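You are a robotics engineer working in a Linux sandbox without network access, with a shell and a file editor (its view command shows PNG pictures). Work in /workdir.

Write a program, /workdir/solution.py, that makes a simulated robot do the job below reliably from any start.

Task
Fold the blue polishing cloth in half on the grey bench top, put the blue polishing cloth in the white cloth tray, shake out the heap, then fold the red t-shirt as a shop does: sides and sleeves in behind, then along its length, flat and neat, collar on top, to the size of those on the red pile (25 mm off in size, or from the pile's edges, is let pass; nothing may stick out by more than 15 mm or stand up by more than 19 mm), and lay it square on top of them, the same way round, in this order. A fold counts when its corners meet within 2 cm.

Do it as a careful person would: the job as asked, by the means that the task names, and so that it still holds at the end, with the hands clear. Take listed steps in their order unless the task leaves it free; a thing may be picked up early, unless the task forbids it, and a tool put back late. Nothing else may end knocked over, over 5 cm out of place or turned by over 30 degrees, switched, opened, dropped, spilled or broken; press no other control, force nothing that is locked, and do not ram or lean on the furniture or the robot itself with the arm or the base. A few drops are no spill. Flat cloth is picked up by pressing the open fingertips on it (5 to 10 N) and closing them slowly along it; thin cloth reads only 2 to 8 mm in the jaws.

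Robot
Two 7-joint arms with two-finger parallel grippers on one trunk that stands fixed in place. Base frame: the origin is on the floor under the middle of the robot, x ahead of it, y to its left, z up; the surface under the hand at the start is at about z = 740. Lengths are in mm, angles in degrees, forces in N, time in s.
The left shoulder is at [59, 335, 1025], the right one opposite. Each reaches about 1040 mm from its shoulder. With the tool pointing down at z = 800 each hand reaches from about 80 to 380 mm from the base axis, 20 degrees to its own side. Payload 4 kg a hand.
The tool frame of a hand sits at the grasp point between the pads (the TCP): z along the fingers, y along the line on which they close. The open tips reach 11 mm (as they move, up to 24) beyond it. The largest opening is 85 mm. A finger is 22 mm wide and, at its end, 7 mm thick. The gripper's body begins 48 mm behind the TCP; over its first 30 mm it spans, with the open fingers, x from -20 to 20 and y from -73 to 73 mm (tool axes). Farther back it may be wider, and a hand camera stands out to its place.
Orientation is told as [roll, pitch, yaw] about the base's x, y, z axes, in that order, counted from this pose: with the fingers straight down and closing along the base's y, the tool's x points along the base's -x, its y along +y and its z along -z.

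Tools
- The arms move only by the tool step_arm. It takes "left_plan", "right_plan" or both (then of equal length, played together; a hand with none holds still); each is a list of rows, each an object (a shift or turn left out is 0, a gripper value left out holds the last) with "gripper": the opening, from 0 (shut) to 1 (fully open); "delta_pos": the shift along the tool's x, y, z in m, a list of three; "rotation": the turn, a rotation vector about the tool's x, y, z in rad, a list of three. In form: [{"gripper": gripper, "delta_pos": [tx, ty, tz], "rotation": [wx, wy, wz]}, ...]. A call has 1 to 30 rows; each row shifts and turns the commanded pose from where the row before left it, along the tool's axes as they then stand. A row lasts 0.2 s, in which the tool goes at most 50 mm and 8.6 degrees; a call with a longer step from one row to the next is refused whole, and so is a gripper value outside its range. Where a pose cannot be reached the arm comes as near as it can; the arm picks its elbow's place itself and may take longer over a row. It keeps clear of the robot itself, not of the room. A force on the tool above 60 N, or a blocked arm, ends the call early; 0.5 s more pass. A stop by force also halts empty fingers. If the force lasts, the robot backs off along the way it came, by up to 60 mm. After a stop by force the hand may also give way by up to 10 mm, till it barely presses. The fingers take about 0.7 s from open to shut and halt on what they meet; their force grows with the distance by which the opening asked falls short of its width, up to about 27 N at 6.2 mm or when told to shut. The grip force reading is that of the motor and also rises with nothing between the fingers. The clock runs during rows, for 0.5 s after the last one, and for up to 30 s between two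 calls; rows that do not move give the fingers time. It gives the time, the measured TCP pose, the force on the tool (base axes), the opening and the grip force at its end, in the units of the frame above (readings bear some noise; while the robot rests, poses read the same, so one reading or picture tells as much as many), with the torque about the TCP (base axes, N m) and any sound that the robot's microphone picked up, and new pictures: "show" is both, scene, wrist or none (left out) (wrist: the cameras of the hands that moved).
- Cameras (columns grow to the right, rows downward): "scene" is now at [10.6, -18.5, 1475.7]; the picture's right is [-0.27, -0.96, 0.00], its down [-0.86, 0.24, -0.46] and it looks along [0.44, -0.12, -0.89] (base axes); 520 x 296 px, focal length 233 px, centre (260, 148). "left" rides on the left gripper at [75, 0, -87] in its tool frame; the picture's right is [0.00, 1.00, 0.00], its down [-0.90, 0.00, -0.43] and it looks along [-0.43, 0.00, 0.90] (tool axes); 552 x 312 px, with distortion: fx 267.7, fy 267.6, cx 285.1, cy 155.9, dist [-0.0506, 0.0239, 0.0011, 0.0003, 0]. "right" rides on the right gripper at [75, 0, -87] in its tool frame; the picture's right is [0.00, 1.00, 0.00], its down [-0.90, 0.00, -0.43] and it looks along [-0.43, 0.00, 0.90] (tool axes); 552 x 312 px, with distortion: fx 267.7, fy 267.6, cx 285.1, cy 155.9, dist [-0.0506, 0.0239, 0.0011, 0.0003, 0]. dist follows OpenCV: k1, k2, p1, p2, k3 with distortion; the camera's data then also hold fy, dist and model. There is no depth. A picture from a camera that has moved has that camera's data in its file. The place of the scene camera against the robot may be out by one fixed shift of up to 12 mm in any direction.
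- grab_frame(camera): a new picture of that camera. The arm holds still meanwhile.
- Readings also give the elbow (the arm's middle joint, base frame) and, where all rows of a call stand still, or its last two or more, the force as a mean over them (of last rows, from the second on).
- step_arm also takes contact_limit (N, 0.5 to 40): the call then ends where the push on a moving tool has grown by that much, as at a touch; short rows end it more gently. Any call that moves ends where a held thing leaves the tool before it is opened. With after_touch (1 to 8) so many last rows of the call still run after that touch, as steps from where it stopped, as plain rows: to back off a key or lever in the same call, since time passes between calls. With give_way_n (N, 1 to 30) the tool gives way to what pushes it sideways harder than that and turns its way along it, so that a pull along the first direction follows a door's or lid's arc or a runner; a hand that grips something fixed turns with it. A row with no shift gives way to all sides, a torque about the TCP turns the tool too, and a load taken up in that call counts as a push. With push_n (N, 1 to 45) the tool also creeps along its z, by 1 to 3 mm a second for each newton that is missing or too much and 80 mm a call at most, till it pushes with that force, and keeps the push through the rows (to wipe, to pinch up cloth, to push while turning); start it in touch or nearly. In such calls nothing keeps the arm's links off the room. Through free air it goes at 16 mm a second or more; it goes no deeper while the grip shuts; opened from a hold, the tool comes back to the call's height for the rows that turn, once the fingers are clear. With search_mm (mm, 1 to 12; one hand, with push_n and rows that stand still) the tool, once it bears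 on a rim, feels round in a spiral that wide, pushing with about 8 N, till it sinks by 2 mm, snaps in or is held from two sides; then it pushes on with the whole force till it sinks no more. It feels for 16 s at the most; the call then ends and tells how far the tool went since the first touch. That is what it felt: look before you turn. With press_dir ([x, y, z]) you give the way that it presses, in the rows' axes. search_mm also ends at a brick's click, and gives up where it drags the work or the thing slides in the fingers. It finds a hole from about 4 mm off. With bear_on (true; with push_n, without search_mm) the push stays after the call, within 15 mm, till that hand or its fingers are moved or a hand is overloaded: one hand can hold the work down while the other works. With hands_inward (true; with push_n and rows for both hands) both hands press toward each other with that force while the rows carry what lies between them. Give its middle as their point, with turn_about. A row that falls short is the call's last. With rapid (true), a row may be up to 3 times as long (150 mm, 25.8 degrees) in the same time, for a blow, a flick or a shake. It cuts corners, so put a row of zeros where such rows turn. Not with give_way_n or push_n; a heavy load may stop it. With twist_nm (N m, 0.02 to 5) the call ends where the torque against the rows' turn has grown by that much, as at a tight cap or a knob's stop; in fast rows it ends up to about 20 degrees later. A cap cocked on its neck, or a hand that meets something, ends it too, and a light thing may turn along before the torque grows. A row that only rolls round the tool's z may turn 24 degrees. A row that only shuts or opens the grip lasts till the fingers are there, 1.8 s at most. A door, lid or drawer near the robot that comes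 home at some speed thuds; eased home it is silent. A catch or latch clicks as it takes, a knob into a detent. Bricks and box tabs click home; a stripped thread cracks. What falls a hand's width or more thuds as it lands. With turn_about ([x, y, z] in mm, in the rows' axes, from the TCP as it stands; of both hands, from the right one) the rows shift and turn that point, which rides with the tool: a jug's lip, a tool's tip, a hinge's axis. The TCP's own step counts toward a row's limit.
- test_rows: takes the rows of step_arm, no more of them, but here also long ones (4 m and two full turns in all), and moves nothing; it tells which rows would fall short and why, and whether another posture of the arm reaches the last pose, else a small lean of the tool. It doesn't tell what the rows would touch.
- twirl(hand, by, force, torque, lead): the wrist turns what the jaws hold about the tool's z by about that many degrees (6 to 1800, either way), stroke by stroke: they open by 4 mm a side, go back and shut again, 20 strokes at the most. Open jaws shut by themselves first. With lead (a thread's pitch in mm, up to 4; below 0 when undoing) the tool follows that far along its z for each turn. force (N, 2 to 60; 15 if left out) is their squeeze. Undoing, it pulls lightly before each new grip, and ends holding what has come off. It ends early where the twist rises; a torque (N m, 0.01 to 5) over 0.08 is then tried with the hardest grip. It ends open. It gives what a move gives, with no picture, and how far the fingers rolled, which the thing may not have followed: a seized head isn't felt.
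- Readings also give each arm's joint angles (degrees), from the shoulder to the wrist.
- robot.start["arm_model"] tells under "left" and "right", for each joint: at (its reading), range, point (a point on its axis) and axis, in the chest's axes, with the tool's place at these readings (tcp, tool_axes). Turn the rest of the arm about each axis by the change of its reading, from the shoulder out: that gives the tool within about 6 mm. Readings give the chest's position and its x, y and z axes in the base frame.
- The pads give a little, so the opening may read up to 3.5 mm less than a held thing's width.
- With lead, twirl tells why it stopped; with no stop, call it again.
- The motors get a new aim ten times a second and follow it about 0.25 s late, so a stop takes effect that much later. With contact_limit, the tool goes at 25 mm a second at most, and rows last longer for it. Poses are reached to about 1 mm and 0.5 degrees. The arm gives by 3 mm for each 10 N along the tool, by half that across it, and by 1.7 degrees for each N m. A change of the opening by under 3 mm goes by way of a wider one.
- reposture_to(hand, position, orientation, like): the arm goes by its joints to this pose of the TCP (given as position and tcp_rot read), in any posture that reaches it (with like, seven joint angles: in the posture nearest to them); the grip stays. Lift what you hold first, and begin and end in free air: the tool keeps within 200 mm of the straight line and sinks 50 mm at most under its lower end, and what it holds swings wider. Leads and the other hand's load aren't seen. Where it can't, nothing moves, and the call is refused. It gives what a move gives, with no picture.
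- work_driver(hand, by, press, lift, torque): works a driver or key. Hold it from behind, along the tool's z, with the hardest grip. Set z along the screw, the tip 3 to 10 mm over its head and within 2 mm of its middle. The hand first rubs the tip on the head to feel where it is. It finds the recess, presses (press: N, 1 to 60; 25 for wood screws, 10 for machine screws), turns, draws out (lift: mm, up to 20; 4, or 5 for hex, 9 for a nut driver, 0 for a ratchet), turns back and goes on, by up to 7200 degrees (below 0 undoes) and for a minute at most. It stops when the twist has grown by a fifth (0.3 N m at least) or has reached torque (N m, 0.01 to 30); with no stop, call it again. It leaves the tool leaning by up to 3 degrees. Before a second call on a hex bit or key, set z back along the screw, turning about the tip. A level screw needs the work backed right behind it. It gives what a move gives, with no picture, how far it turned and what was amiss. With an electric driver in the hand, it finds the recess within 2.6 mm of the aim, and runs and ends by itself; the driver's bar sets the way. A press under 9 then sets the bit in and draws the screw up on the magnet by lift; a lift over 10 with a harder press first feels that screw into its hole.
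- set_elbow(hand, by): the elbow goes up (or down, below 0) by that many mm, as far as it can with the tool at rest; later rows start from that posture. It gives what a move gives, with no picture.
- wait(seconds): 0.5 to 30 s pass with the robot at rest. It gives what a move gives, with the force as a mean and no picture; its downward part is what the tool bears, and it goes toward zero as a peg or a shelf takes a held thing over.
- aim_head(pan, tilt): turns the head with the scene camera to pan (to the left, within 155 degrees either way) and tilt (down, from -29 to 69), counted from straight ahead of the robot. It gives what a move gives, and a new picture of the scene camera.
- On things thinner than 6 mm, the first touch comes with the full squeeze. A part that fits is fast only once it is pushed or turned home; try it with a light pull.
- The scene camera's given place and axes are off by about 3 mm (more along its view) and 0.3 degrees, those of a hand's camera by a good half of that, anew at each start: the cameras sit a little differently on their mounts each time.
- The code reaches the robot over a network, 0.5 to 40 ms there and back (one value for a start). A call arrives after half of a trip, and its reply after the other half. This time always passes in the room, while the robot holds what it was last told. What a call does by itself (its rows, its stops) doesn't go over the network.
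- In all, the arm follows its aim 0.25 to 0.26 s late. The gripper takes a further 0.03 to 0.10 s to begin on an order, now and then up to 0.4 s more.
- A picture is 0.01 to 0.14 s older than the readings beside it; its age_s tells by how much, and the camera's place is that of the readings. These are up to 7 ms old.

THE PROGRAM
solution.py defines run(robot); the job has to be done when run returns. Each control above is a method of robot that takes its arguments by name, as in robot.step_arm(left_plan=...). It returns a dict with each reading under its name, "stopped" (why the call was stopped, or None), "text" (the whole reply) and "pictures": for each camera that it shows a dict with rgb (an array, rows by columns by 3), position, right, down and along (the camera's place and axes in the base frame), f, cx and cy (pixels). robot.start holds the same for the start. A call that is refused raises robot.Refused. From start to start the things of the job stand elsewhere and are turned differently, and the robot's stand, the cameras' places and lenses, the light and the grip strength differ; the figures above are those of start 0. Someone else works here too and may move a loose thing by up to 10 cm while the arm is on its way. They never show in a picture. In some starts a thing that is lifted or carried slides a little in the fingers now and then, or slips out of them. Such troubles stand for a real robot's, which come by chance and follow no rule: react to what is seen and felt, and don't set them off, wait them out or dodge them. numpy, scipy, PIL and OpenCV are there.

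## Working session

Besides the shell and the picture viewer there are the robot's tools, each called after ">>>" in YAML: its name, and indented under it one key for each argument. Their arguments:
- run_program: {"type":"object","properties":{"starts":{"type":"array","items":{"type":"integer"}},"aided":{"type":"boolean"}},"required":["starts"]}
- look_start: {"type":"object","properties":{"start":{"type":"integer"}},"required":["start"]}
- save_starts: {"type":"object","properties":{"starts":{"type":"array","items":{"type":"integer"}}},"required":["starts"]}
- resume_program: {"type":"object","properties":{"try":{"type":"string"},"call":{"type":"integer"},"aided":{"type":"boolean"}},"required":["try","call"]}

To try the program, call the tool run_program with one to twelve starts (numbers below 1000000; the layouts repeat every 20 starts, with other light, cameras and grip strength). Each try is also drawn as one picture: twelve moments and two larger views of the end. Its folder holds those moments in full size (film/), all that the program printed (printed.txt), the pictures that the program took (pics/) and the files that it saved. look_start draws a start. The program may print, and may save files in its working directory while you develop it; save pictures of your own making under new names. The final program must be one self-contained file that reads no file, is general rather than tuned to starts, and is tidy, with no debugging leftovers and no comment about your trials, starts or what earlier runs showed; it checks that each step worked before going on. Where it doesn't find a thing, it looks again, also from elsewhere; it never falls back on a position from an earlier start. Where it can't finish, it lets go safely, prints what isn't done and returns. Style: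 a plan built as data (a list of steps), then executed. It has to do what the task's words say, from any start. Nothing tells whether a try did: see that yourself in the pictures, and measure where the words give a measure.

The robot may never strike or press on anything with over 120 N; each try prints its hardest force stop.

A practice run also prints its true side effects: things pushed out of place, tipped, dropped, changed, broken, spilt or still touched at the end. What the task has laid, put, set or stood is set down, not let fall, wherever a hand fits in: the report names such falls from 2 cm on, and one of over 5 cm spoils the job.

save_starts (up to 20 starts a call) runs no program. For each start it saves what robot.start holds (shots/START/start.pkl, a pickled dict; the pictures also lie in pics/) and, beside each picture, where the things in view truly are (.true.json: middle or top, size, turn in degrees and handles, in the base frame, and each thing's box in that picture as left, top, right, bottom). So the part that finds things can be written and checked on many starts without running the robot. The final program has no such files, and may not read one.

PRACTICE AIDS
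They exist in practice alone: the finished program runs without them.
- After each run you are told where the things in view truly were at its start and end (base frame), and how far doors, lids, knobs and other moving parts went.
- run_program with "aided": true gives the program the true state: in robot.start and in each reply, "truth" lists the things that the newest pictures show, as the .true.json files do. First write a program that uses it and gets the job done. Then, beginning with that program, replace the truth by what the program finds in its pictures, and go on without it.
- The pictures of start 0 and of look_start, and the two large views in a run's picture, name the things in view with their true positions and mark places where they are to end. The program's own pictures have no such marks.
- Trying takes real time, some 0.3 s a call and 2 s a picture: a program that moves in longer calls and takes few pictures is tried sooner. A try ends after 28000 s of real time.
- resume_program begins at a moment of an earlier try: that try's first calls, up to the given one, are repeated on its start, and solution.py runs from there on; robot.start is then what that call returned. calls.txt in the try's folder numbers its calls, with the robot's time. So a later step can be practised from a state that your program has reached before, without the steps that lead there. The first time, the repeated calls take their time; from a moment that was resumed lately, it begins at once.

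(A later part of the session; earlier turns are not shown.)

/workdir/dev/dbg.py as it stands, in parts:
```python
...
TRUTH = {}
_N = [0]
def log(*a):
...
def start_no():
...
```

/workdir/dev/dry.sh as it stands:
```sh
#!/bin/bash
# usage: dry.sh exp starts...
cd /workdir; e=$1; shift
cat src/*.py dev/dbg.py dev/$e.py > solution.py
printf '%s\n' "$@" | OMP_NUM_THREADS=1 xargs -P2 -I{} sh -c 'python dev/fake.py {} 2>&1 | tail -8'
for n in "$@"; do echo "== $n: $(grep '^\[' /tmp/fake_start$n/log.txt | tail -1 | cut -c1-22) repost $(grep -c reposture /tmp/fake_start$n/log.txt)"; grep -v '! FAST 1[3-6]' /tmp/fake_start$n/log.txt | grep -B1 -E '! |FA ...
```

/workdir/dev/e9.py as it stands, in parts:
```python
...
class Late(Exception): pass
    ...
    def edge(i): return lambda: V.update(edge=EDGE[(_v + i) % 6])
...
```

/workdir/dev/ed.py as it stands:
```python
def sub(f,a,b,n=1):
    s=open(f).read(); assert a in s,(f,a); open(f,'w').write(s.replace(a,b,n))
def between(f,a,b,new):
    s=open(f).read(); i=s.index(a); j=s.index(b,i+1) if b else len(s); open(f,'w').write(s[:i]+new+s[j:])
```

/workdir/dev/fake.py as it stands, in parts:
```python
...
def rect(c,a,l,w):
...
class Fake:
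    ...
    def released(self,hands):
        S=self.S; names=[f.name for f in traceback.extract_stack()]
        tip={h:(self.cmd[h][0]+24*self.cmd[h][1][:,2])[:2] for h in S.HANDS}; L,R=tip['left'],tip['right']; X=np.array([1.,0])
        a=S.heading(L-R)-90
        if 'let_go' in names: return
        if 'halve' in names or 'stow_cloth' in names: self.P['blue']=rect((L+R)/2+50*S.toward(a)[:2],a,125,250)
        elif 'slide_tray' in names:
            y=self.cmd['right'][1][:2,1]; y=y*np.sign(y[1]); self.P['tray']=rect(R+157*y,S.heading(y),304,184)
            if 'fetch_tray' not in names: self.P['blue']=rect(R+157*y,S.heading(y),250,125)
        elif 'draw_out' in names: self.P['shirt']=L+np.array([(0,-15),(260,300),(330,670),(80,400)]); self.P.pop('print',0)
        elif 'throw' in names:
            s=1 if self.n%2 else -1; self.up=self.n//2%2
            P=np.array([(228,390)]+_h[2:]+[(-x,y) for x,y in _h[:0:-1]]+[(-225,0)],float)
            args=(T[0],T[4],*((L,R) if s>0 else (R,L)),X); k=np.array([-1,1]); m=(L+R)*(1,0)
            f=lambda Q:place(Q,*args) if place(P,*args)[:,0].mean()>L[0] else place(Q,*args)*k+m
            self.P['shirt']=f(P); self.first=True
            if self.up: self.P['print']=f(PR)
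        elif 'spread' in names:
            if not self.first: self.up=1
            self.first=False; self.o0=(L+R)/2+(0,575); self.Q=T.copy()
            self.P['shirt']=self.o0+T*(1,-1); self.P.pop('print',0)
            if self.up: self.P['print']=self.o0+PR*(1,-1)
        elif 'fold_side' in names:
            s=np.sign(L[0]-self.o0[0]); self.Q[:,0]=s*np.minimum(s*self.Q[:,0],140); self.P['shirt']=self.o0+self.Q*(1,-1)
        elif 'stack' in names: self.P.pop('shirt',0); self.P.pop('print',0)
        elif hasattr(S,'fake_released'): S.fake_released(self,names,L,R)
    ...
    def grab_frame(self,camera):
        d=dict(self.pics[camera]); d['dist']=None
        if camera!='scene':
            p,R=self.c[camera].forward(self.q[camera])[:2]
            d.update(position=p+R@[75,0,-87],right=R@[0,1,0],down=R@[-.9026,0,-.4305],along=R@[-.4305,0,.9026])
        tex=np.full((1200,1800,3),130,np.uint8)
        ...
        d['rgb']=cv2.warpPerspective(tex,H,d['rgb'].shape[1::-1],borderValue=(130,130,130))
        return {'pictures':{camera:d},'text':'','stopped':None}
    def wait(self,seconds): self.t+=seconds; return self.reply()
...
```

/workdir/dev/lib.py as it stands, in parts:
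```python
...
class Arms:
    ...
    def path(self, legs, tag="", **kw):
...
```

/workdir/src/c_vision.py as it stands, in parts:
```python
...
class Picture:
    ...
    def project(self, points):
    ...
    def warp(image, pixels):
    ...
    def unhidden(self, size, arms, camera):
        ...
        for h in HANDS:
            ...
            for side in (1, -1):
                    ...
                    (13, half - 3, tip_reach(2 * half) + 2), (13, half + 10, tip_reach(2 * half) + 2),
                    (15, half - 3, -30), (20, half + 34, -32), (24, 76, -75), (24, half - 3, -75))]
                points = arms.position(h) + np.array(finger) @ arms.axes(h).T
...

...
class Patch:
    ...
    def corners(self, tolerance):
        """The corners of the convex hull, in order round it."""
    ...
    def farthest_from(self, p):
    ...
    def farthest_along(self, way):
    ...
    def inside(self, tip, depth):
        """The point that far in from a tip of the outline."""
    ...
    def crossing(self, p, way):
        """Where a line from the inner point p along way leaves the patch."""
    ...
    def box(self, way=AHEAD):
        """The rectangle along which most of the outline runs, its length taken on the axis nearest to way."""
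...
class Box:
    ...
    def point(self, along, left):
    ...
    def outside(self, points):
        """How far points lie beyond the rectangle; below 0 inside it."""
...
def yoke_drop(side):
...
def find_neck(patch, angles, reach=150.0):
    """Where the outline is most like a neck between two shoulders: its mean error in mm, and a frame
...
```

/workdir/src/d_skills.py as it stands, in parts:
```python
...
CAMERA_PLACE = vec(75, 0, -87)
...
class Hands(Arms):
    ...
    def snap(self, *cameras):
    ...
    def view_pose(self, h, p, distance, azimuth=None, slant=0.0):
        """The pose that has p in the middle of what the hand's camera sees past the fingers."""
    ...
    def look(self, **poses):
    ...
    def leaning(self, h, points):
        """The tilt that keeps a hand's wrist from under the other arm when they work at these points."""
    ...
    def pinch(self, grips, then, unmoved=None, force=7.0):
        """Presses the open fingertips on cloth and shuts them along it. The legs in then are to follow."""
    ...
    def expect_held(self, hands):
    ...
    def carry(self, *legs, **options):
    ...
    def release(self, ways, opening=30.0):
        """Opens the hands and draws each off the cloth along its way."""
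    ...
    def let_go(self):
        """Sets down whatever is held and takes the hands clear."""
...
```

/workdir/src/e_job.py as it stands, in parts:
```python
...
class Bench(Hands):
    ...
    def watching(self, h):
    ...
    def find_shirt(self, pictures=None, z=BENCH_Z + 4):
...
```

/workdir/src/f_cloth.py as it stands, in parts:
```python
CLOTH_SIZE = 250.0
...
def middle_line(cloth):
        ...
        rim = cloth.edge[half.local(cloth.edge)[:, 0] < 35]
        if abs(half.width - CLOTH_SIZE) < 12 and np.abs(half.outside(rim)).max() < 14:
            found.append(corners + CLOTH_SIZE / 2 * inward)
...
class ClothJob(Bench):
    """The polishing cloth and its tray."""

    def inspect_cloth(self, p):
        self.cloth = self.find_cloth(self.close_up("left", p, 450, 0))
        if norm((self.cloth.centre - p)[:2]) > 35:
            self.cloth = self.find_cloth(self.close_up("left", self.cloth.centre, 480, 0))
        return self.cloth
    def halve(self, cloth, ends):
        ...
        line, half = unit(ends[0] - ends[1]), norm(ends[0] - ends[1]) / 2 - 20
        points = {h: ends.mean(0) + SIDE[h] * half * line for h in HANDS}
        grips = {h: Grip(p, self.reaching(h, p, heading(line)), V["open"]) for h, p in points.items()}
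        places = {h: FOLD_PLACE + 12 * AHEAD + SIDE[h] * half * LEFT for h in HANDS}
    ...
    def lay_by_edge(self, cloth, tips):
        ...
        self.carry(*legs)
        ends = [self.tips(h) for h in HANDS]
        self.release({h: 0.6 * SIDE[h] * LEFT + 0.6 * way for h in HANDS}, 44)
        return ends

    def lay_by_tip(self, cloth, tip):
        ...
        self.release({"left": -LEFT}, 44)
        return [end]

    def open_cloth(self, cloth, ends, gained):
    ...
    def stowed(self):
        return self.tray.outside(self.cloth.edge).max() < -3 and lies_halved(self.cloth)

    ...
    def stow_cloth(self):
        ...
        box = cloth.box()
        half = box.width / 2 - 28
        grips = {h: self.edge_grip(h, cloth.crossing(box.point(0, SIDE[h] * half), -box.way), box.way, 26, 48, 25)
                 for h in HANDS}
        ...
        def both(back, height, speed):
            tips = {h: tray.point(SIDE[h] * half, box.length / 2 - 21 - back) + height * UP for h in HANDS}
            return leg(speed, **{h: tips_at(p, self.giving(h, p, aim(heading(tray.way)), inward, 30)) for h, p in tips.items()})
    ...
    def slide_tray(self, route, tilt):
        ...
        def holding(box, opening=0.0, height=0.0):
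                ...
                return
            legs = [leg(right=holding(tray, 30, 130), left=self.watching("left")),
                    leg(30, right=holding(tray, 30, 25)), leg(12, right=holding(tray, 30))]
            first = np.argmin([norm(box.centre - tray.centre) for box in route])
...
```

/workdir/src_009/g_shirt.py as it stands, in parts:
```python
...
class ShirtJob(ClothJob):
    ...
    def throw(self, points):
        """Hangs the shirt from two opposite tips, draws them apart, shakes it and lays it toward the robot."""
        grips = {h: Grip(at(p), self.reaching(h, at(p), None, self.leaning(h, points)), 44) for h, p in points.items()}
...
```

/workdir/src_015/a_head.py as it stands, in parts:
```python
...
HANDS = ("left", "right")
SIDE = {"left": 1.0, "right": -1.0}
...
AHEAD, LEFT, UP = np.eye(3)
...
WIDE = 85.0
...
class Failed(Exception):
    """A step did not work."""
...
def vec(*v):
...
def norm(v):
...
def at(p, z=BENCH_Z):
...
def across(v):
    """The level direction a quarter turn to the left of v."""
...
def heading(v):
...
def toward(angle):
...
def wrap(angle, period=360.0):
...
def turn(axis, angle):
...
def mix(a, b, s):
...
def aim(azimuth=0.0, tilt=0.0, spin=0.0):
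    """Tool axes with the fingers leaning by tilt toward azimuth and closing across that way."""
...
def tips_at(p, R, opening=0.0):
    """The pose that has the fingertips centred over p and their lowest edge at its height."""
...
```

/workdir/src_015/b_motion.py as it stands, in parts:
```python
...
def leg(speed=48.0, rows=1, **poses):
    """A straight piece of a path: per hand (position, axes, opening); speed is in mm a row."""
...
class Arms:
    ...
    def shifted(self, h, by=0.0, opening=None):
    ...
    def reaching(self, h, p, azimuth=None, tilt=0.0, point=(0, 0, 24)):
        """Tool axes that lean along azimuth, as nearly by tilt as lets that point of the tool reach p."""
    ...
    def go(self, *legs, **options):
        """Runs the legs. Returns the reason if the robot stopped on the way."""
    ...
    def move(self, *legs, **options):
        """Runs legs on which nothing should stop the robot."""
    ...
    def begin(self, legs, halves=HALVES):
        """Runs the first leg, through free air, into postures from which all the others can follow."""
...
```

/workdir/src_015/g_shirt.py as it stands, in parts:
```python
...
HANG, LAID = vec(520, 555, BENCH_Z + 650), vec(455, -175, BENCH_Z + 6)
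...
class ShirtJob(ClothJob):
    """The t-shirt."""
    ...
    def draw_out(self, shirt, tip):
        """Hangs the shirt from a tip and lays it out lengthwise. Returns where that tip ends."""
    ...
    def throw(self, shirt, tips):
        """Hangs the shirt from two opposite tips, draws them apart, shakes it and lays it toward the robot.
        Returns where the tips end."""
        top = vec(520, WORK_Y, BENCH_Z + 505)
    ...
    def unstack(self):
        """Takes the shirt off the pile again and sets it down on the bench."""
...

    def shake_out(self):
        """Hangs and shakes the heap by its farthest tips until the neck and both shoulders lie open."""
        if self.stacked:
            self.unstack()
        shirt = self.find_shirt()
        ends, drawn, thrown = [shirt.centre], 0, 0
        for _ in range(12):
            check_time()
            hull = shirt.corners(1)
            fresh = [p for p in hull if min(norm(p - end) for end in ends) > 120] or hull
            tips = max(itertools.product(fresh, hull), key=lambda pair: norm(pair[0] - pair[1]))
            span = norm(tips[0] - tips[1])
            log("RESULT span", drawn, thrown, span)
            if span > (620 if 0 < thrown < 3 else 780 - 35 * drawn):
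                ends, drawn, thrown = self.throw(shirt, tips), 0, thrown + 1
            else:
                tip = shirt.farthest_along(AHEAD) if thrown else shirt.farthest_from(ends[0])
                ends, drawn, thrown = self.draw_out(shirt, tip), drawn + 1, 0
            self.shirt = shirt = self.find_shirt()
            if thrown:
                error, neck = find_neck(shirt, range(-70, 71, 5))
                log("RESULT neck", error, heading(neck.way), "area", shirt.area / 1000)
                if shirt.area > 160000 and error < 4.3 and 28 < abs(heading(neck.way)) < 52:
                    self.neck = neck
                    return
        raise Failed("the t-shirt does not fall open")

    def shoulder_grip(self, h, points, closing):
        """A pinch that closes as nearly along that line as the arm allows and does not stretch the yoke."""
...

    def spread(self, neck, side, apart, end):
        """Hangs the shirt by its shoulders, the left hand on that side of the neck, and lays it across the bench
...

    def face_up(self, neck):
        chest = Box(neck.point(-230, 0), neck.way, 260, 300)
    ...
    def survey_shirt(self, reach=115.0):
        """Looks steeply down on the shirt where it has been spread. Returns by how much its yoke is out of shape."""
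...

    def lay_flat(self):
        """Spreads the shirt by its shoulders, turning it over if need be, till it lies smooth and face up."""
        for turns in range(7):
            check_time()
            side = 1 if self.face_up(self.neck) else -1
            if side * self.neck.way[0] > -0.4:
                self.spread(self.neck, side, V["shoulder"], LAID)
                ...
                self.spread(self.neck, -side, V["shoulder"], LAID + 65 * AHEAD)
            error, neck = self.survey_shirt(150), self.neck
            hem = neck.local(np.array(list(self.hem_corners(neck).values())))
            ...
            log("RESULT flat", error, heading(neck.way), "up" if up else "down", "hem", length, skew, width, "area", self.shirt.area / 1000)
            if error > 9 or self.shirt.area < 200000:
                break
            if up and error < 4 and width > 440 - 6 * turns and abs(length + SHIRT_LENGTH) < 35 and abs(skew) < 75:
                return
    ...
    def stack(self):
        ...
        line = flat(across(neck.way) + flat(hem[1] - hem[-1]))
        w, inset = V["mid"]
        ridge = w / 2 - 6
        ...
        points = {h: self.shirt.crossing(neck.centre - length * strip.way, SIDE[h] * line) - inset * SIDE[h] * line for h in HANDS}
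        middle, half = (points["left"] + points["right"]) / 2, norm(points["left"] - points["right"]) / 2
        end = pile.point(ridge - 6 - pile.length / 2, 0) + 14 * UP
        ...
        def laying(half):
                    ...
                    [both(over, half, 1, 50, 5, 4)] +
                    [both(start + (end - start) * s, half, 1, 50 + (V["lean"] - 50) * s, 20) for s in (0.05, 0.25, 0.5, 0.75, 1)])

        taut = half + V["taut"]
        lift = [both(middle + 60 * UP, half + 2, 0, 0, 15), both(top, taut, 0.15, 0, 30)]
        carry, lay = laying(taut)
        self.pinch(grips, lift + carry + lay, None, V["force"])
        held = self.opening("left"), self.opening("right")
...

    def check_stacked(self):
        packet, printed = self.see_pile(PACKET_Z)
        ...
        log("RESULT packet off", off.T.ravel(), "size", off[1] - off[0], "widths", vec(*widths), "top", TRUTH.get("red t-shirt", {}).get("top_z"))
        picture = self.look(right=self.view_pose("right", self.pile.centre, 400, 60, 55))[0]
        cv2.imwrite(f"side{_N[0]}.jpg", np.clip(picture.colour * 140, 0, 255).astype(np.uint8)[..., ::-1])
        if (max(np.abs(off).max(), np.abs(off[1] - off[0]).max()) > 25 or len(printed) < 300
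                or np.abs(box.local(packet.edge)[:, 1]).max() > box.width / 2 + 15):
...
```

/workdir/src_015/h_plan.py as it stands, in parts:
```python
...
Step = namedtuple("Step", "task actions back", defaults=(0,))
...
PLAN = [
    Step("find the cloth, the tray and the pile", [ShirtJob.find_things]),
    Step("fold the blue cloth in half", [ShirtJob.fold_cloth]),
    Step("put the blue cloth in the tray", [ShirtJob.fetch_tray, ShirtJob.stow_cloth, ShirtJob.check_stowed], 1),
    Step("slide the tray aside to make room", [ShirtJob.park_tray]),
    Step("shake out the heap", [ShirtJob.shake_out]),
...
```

```bash
cd /workdir && python - <<'E'
import sys; sys.path.insert(0,'dev')
from ed import *
f='src/f_cloth.py'
sub(f,'SIDE[h] * half * line for h in HANDS}','SIDE[h] * half * line - 0.7 * across(line) for h in HANDS}')
sub(f,'V["open"]','33')
sub(f,'box.way, 26, 48, 25)','box.way, depth, 44, 33)')
sub(f,'''        half = box.width / 2 - 28
''','''        half, depth = box.width / 2 - 28, next(self.scoop_depths)
''')
sub(f,'''    """The polishing cloth and its tray."""
''','''    """The polishing cloth and its tray."""

    def __init__(self, robot):
        super().__init__(robot)
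        self.scoop_depths = itertools.cycle((19, 22, 17, 25))
''')
sub(f,'box.length / 2 - 21 - back','box.length / 2 - 8 - back')
sub(f,'max() < -3 and','max() < -5 and')
sub(f,'if abs(half.width - CLOTH_SIZE) < 12 and np.abs(half.outside(rim)).max() < 14:','if -22 < half.width - CLOTH_SIZE < 12 and np.abs(half.outside(rim)).max() < 17:')
sub(f,'< 780:','< 800:')
sub(f,'holding(tray, 30, 130)','holding(tray, 32, 130)'); sub(f,'holding(tray, 30, 25)','holding(tray, 32, 25)'); sub(f,'holding(tray, 30))','holding(tray, 32))')
f='src/g_shirt.py'
between(f,'    def shake_out(','    def shoulder_grip','''    def shake_out(self):
        """Hangs and shakes the heap by its farthest tips until it lies face up with its neck and shoulders open."""
        if self.stacked:
            self.unstack()
        shirt = self.find_shirt()
        tip = shirt.farthest_from(shirt.centre)
        for _ in range(8):
            for enough in (740, 715, 690, 660, 0):
                check_time()
                end = self.draw_out(shirt, tip)
                shirt = self.find_shirt()
                tips = max(itertools.combinations(shirt.corners(1), 2), key=lambda pair: norm(pair[0] - pair[1]))
                tip = shirt.farthest_from(end)
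                log("RESULT span", norm(tips[0] - tips[1]))
                if norm(tips[0] - tips[1]) > enough:
                    break
            self.throw(shirt, tips)
            self.shirt = shirt = self.find_shirt()
            error, self.neck = find_neck(shirt, range(-70, 71, 5))
            up = self.face_up(self.neck)
            log("RESULT neck", error, heading(self.neck.way), "area", shirt.area / 1000, "up" if up else "down")
            if up and error < 4.3 and shirt.area > 160000 and 28 < abs(heading(self.neck.way)) < 52:
                return
            # Taken by its other sleeve, a shirt that lies face down comes to lie face up.
            tip = shirt.farthest_along(across(self.neck.way) if error < 5.2 and shirt.area > 150000 and not up else AHEAD)
        raise Failed("the t-shirt does not fall open")

''')
sub(f,'        return [end]\n','        return end\n')
sub(f,''' lays it toward the robot.
        Returns where the tips end."""''',' lays it toward the robot."""')
sub(f,'''        ends = [self.tips(h) for h in HANDS]
''',''); sub(f,'''        return ends
''','')
between(f,'    def spread(','    def face_up','''    def spread(self):
        """Hangs the shirt by its shoulders, draws them apart and lays it across the bench, collar to the right."""
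        neck, points = self.neck, {}
        for h in HANDS:
            seam = neck.point(-yoke_drop(V["shoulder"]), SIDE[h] * V["shoulder"])
            seen = self.shirt.edge[np.argmin(np.linalg.norm(self.shirt.edge - seam, axis=1))]
            points[h] = at(self.shirt.inside(seen, 14))
        grips = {h: self.shoulder_grip(h, points, turn(UP, 15 * SIDE[h]) @ neck.way) for h in HANDS}
        held = {h: g.p + g.slide for h, g in grips.items()}
        middle, half = (held["left"] + held["right"]) / 2, (held["left"] - held["right"]) / 2
        line = heading(LAID - HANG) + 90
        angle = wrap(heading(half) - 90) + 90 - line

        def both(centre, turned, tilt, wider, speed=48.0):
            poses = {}
            tips = {h: centre + SIDE[h] * (norm(half) + wider) * toward(line + angle * (1 - turned)) for h in HANDS}
            for h, p in tips.items():
                inward = max(np.interp(p[0], (330, 650), (75, 30)), -SIDE[h] * heading(p - self.chain[h].shoulder))
                yaw = heading(grips[h].R[:, 1]) + 90 - angle * turned
                poses[h] = self.holding(h, p, max(tilt, self.leaning(h, tips)), -SIDE[h] * inward, yaw)
            return leg(speed, **poses)

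        over, low = vec(490, 130, HANG[2]), HANG - V["low"] * UP
        halfway = mix(over, HANG, 0.5)

        def laying(wider):
            hang = [both(mix(over, HANG, 0.8), 1, 70, wider, 30), both(HANG, 1, 70, wider, 15)]
            return hang + [{**hang[-1], "rows": 3}], [
                both(low, 1, 65, wider, 25), both(mix(low, LAID, 0.2) + 40 * UP, 1, 55, wider, 25),
                both(mix(low, LAID, 0.6), 1, 25, wider, V["speed"]), both(LAID, 1, 0, wider - 8, V["speed"])]

        lift = [leg(30, **{h: tips_at(p + 60 * UP, grips[h].R) for h, p in held.items()})]
        lift += [both(mix(middle, over, s), 0.7 * s * s, 70 * s, 0) for s in (0.35, 0.6, 0.8, 1.0)]
        lift += [{**both(halfway, 0.9, 70, 0), "rows": rows} for rows in (1, 3)]
        apart = both(halfway, 0.9, 70, 40, 3)
        self.pinch(grips, lift + [apart] + sum(laying(20), []))
        self.carry(*lift)
        self.go(apart, contact_limit=2.0)
        self.expect_held(HANDS)
        wider = norm(self.tips("left") - self.tips("right")) / 2 - norm(half) - V["slack"]
        log("RESULT wider", wider, 2 * (wider + norm(half)))
        for legs in laying(wider):
            self.carry(*legs)
        self.release({h: -0.7 * LEFT + 0.3 * SIDE[h] * AHEAD for h in HANDS}, 40)

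''')
between(f,'    def lay_flat(','            error, neck = self.survey_shirt(150)','''    def lay_flat(self):
        """Spreads the shirt by its shoulders till it lies smooth and face up."""
        for turns in range(3):
            check_time()
            self.spread()
''')
sub(f,'''            if error > 9 or self.shirt.area < 200000:
                break
            if up and error < 4 and width > 440 - 6 * turns''','''            if error > 6.3 or self.shirt.area < 240000 or not up:
                break
            if error < 3.6 and width > 438 - 15 * turns''')
between(f,'        w, inset = V["mid"]','        middle, half = (points["left"] + points["right"]) / 2, norm','''        w = V["w"]
        ridge = w / 2 - 6
        length = pile.length + 20
        middle = sum(self.shirt.crossing(neck.centre - length * strip.way, side * line) for side in (1, -1)) / 2
        points = {h: middle + V["half"] * SIDE[h] * line for h in HANDS}
''')
sub(f,'V["lean"]','30'); sub(f,'half + V["taut"]','half + 3'); sub(f,'V["force"]','9')
sub(f,'''        picture = self.look(right=self.view_pose("right", self.pile.centre, 400, 60, 55))[0]
        cv2.imwrite(f"side{_N[0]}.jpg", np.clip(picture.colour * 140, 0, 255).astype(np.uint8)[..., ::-1])
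''','''        side_view(self)
''')
sub(f,'''    def check_stacked(self):''','''    def pat(self, places):
        """Presses the folds of the shirt on the pile flat with the open fingertips."""
        pile = self.pile
        rounds = []
        for along, left in places:
            p = pile.point(along, left)
            R = self.reaching("right", p, heading(pile.way))
            rounds.append([leg(speed, right=tips_at(p + height * UP, R, 60)) for speed, height in ((45, 65), (25, 22), (5, 3))])
        first = leg(right=tips_at(pile.point(*places[0]) + 150 * UP, rounds[0][0]["poses"]["right"][1], 60), left=self.watching("left"))
        self.begin([first] + sum(rounds, []))
        for above, near, down in rounds:
            self.move(above, near)
            self.go(down, contact_limit=3.0)
            z = self.tips("right")[2]
            self.move(above)
            self.snap("right")
            log("RESULT pat", z, TRUTH.get("red t-shirt", {}).get("top_z"))

    def check_stacked(self):''')
E
cat > dev/e12.py <<'E'

_v = start_no() % 12
V = dict(shoulder=[175, 190][_v // 2 % 2], slack=[4, 9][_v // 6 % 2], low=[100, 150][_v % 2], speed=35,
         half=[46, 54, 62][_v % 3], w=[80, 64][_v // 3 % 2], strip=[(-12, -14), (-4, -6)][_v // 6])

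def side_view(j):
    R = aim(heading(j.pile.way) - 90, 50, 180)
    try:
        j.begin([leg(left=(at(j.pile.point(0, 400), 900) - R @ CAMERA_PLACE, R, WIDE))], j.HALVES[:1])
        j.move(leg(left=(at(j.pile.point(0, 330), 828) - R @ CAMERA_PLACE, R, WIDE)))
    except Failed: return
    picture = j.snap("left")[0]
    a, z = np.meshgrid(np.arange(-200, 200, 400 / 350), np.arange(865, 770, -.5))
    P = j.pile.centre * (1, 1, 0) + a[..., None] * j.pile.way + z[..., None] * UP
    im = np.clip(picture.warp(picture.colour, picture.project(P)) * 120, 0, 255).astype(np.uint8)[..., ::-1].copy()
    im[10::20, ::6] = (0, 255, 0)
    cv2.imwrite(f"side{_N[0]}.jpg", im, [1, 97])
    j.move(leg(left=j.shifted("left", vec(0, 80, 150))))

class Late(Exception): pass
LIMIT = 3000
def check_time():
    if time.time() - _T0 > LIMIT: raise Late()

def check(j):
    try: j.check_stacked()
    except Failed: log("RESULT not neat")
def pats(j):
    e = 12 - j.pile.length / 2
    j.pat([(e, 85), (e, 0), (e, -85), (-70, -85), (-70, 85), (30, 85), (30, 0), (30, -85)])
PLAN[7] = Step("", [ShirtJob.stack, check, pats, check], 3)

def run(robot):
    j = ShirtJob(robot)
    i = fails = k = 0
    log("RESULT", *V.values())
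    while i < len(PLAN) and fails < 8:
        try:
            for action in PLAN[i].actions:
                log("STEP", action.__name__, _N[0])
                action(j)
            i += 1
        except Late:
            return
        except Failed as e:
            log("RESULT FAILED", action.__name__, e)
            j.let_go()
            fails += 1
            i -= PLAN[i].back

def fake_released(F, names, L, R):
    pass
E
sed -i 's/self.up=self.n\/\/2%2/self.throws+=1; self.up=(self.n\/\/2+self.throws)%2/' dev/fake.py
dev/dry.sh e12 84 85 86 87; grep RESULT /tmp/fake_start86/log.txt | cut -c8-60 | tr '\n' ';'
```

```text
== 84: [202 27s t=320.8] let_ repost 3
[46] slide_tray/release 8 | r [491,63,935] j[42,36,-10,79,20,58,-59]
RESULT FAILED fetch_tray the tray does not come to its place
[68] slide_tray/release 8 | r [491,63,935] j[44,36,-6,79,17,57,-57]
RESULT FAILED fetch_tray the tray does not come to its place
[90] slide_tray/release 8 | r [491,63,935] j[47,36,-2,79,14,57,-55]
RESULT FAILED fetch_tray the tray does not come to its place
[112] slide_tray/release 8 | r [491,63,935] j[49,36,3,79,10,56,-52]
RESULT FAILED fetch_tray the tray does not come to its place
[134] slide_tray/release 8 | r [491,63,935] j[52,36,8,79,7,56,-50]
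RESULT FAILED fetch_tray the tray does not come to its place
[156] slide_tray/release 8 | r [491,63,935] j[55,36,13,79,3,56,-47]
RESULT FAILED fetch_tray the tray does not come to its place
[178] slide_tray/release 8 | r [491,63,935] j[58,36,18,80,-1,56,-44]
RESULT FAILED fetch_tray the tray does not come to its place
== 85: [203 25s t=337.8] let_ repost 3
RESULT stowed True -0.4
RESULT FAILED check_stowed the blue cloth does not lie folded in the tray
[69] slide_tray/release 8 | r [491,63,935] j[50,36,4,79,9,56,-51]
RESULT FAILED fetch_tray the tray does not come to its place
[91] slide_tray/release 8 | r [491,63,935] j[54,36,11,79,4,56,-48]
RESULT FAILED fetch_tray the tray does not come to its place
[113] slide_tray/release 8 | r [491,63,935] j[58,36,18,80,-1,56,-44]
RESULT FAILED fetch_tray the tray does not come to its place
[135] slide_tray/release 8 | r [491,63,935] j[62,37,24,80,-6,56,-40]
RESULT FAILED fetch_tray the tray does not come to its place
[157] slide_tray/release 8 | r [491,63,935] j[66,38,31,80,-11,56,-36]
RESULT FAILED fetch_tray the tray does not come to its place
[179] slide_tray/release 8 | r [491,63,935] j[69,39,38,80,-17,57,-32]
RESULT FAILED fetch_tray the tray does not come to its place
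== 86: [204 28s t=321.3] let_ repost 3
[48] slide_tray/release 8 | r [491,63,935] j[44,36,-7,79,17,57,-57]
RESULT FAILED fetch_tray the tray does not come to its place
[70] slide_tray/release 8 | r [491,63,935] j[46,36,-3,79,14,57,-55]
RESULT FAILED fetch_tray the tray does not come to its place
[92] slide_tray/release 8 | r [491,63,935] j[49,36,2,79,11,56,-53]
RESULT FAILED fetch_tray the tray does not come to its place
[114] slide_tray/release 8 | r [491,63,935] j[52,35,7,79,7,56,-50]
RESULT FAILED fetch_tray the tray does not come to its place
[136] slide_tray/release 8 | r [491,63,935] j[55,36,12,79,4,56,-47]
RESULT FAILED fetch_tray the tray does not come to its place
[158] slide_tray/release 8 | r [491,63,935] j[58,36,17,80,0,56,-44]
RESULT FAILED fetch_tray the tray does not come to its place
[180] slide_tray/release 8 | r [491,63,935] j[61,36,23,80,-4,56,-41]
RESULT FAILED fetch_tray the tray does not come to its place
== 87: [203 27s t=309.8] let_ repost 2
[47] slide_tray/release 8 | r [491,63,935] j[44,36,-7,79,17,57,-57]
RESULT FAILED fetch_tray the tray does not come to its place
[69] slide_tray/release 8 | r [491,63,935] j[46,36,-2,79,14,57,-55]
RESULT FAILED fetch_tray the tray does not come to its place
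[91] slide_tray/release 8 | r [491,63,935] j[49,36,2,79,11,56,-53]
RESULT FAILED fetch_tray the tray does not come to its place
[113] slide_tray/release 8 | r [491,63,935] j[52,36,7,79,7,56,-50]
RESULT FAILED fetch_tray the tray does not come to its place
[135] slide_tray/release 8 | r [491,63,935] j[55,36,12,79,3,56,-47]
RESULT FAILED fetch_tray the tray does not come to its place
[157] slide_tray/release 8 | r [491,63,935] j[58,36,17,80,0,56,-44]
RESULT FAILED fetch_tray the tray does not come to its place
[179] slide_tray/release 8 | r [491,63,935] j[61,36,23,80,-5,56,-41]
RESULT FAILED fetch_tray the tray does not come to its place
190 4 100 35 62 80 (-12, -14);cloth True 102.6;FAILED fetch_tray the tray does not come to its place;FAILED fetch_tray the tray does not come to its place;FAILED fetch_tray the tray does not come to its place;FAILED fetch_tray the tray does not come to its place;FAILED fetch_tray the tray does not come to its place;FAILED fetch_tray the tray does not come to its place;FAILED fetch_tray the tray does not come to its place;FAILED fetch_tray the tray does not come to its place;
```

```bash
cd /workdir && python - <<'E'
import sys; sys.path.insert(0,'dev')
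from ed import *
sub('dev/fake.py',"        return {'pictures':{camera:d}","""        T4=self.P['tray']; rim=np.c_[rect(T4.mean(0),self.S.heading(T4[0]-T4[3]),318,198),[765]*4]; q=(rim-d['position'])@(K@A).T
        if q[:,2].min()>20: cv2.polylines(d['rgb'],[np.round(q[:,:2]/q[:,2:]).astype(np.int32)],True,(120,120,120),5); cv2.polylines(d['rgb'],[np.round(q[:,:2]/q[:,2:]).astype(np.int32)],True,(220,220,220),1)
        return {'pictures':{camera:d}""")
E
LINES_MAX=8 dev/dry.sh e12 84 85 86 87; grep RESULT /tmp/fake_start86/log.txt | cut -c8-50 | tr '\n' ';'
```

```text
    ~~~~~^^^^^^^^^^^^^^
  File "/workdir/solution.py", line 1564, in run
    action(j)
    ~~~~~~^^^
  File "/workdir/solution.py", line 1391, in stack
    log("RESULT mid", w, inset, V["taut"], "held", *held, self.opening("left"), self.opening("right"), "apart", 2 * taut)
                         ^^^^^
NameError: name 'inset' is not defined. Did you mean: 'input'?
    ~~~~~^^^^^^^^^^^^^^
  File "/workdir/solution.py", line 1564, in run
    action(j)
    ~~~~~~^^^
  File "/workdir/solution.py", line 1391, in stack
    log("RESULT mid", w, inset, V["taut"], "held", *held, self.opening("left"), self.opening("right"), "apart", 2 * taut)
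                         ^^^^^
NameError: name 'inset' is not defined. Did you mean: 'input'?
    ~~~~~^^^^^^^^^^^^^^
  File "/workdir/solution.py", line 1564, in run
    action(j)
    ~~~~~~^^^
  File "/workdir/solution.py", line 1391, in stack
    log("RESULT mid", w, inset, V["taut"], "held", *held, self.opening("left"), self.opening("right"), "apart", 2 * taut)
                         ^^^^^
NameError: name 'inset' is not defined. Did you mean: 'input'?
    ~~~~~^^^^^^^^^^^^^^
  File "/workdir/solution.py", line 1564, in run
    action(j)
    ~~~~~~^^^
  File "/workdir/solution.py", line 1391, in stack
    log("RESULT mid", w, inset, V["taut"], "held", *held, self.opening("left"), self.opening("right"), "apart", 2 * taut)
                         ^^^^^
NameError: name 'inset' is not defined. Did you mean: 'input'?
== 84: [142 15s t=314.9] stac repost 13
== 85: [139 15s t=305.2] stac repost 12
== 86: [173 18s t=389.9] stac repost 15
[137] spread/carry 30 | l [694,204,1076] j[-31,41,-70,78,42,52,-48] | r [273,221,1076] j[35,16,-38,104,15,18,-149] 
    ! MISS right 9
== 87: [174 18s t=376.2] stac repost 16
RESULT neck 0.8 -40.6 area 226.2 down
   plan cost parts 65.5 0.3 gap 176.1 49 50 shelf (15, 17) (-238, 0)
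[97] pinch/begin 12 | l [789,231,893] j[9,59,6,38,-6,71,2]
   plan cost 65.8
190 4 100 35 62 80 (-12, -14);cloth True 102.6;edge 3.0 3.0;stowed True -33.0;span 746.1;width 794.0;neck 0.9 40.0 area 226.2 down;span 746.1;width 794.0;neck 0.9 40.0 area 226.2 up;wider 36.0 420.6;flat 1.0 -90.0 up hem -644.5 -0.9 448.0 are;fold 1 held 3.0 3.0;fold -1 held 3.0 3.0;strip (-12, -14) [141. 141. 141. 141. 141.];
```

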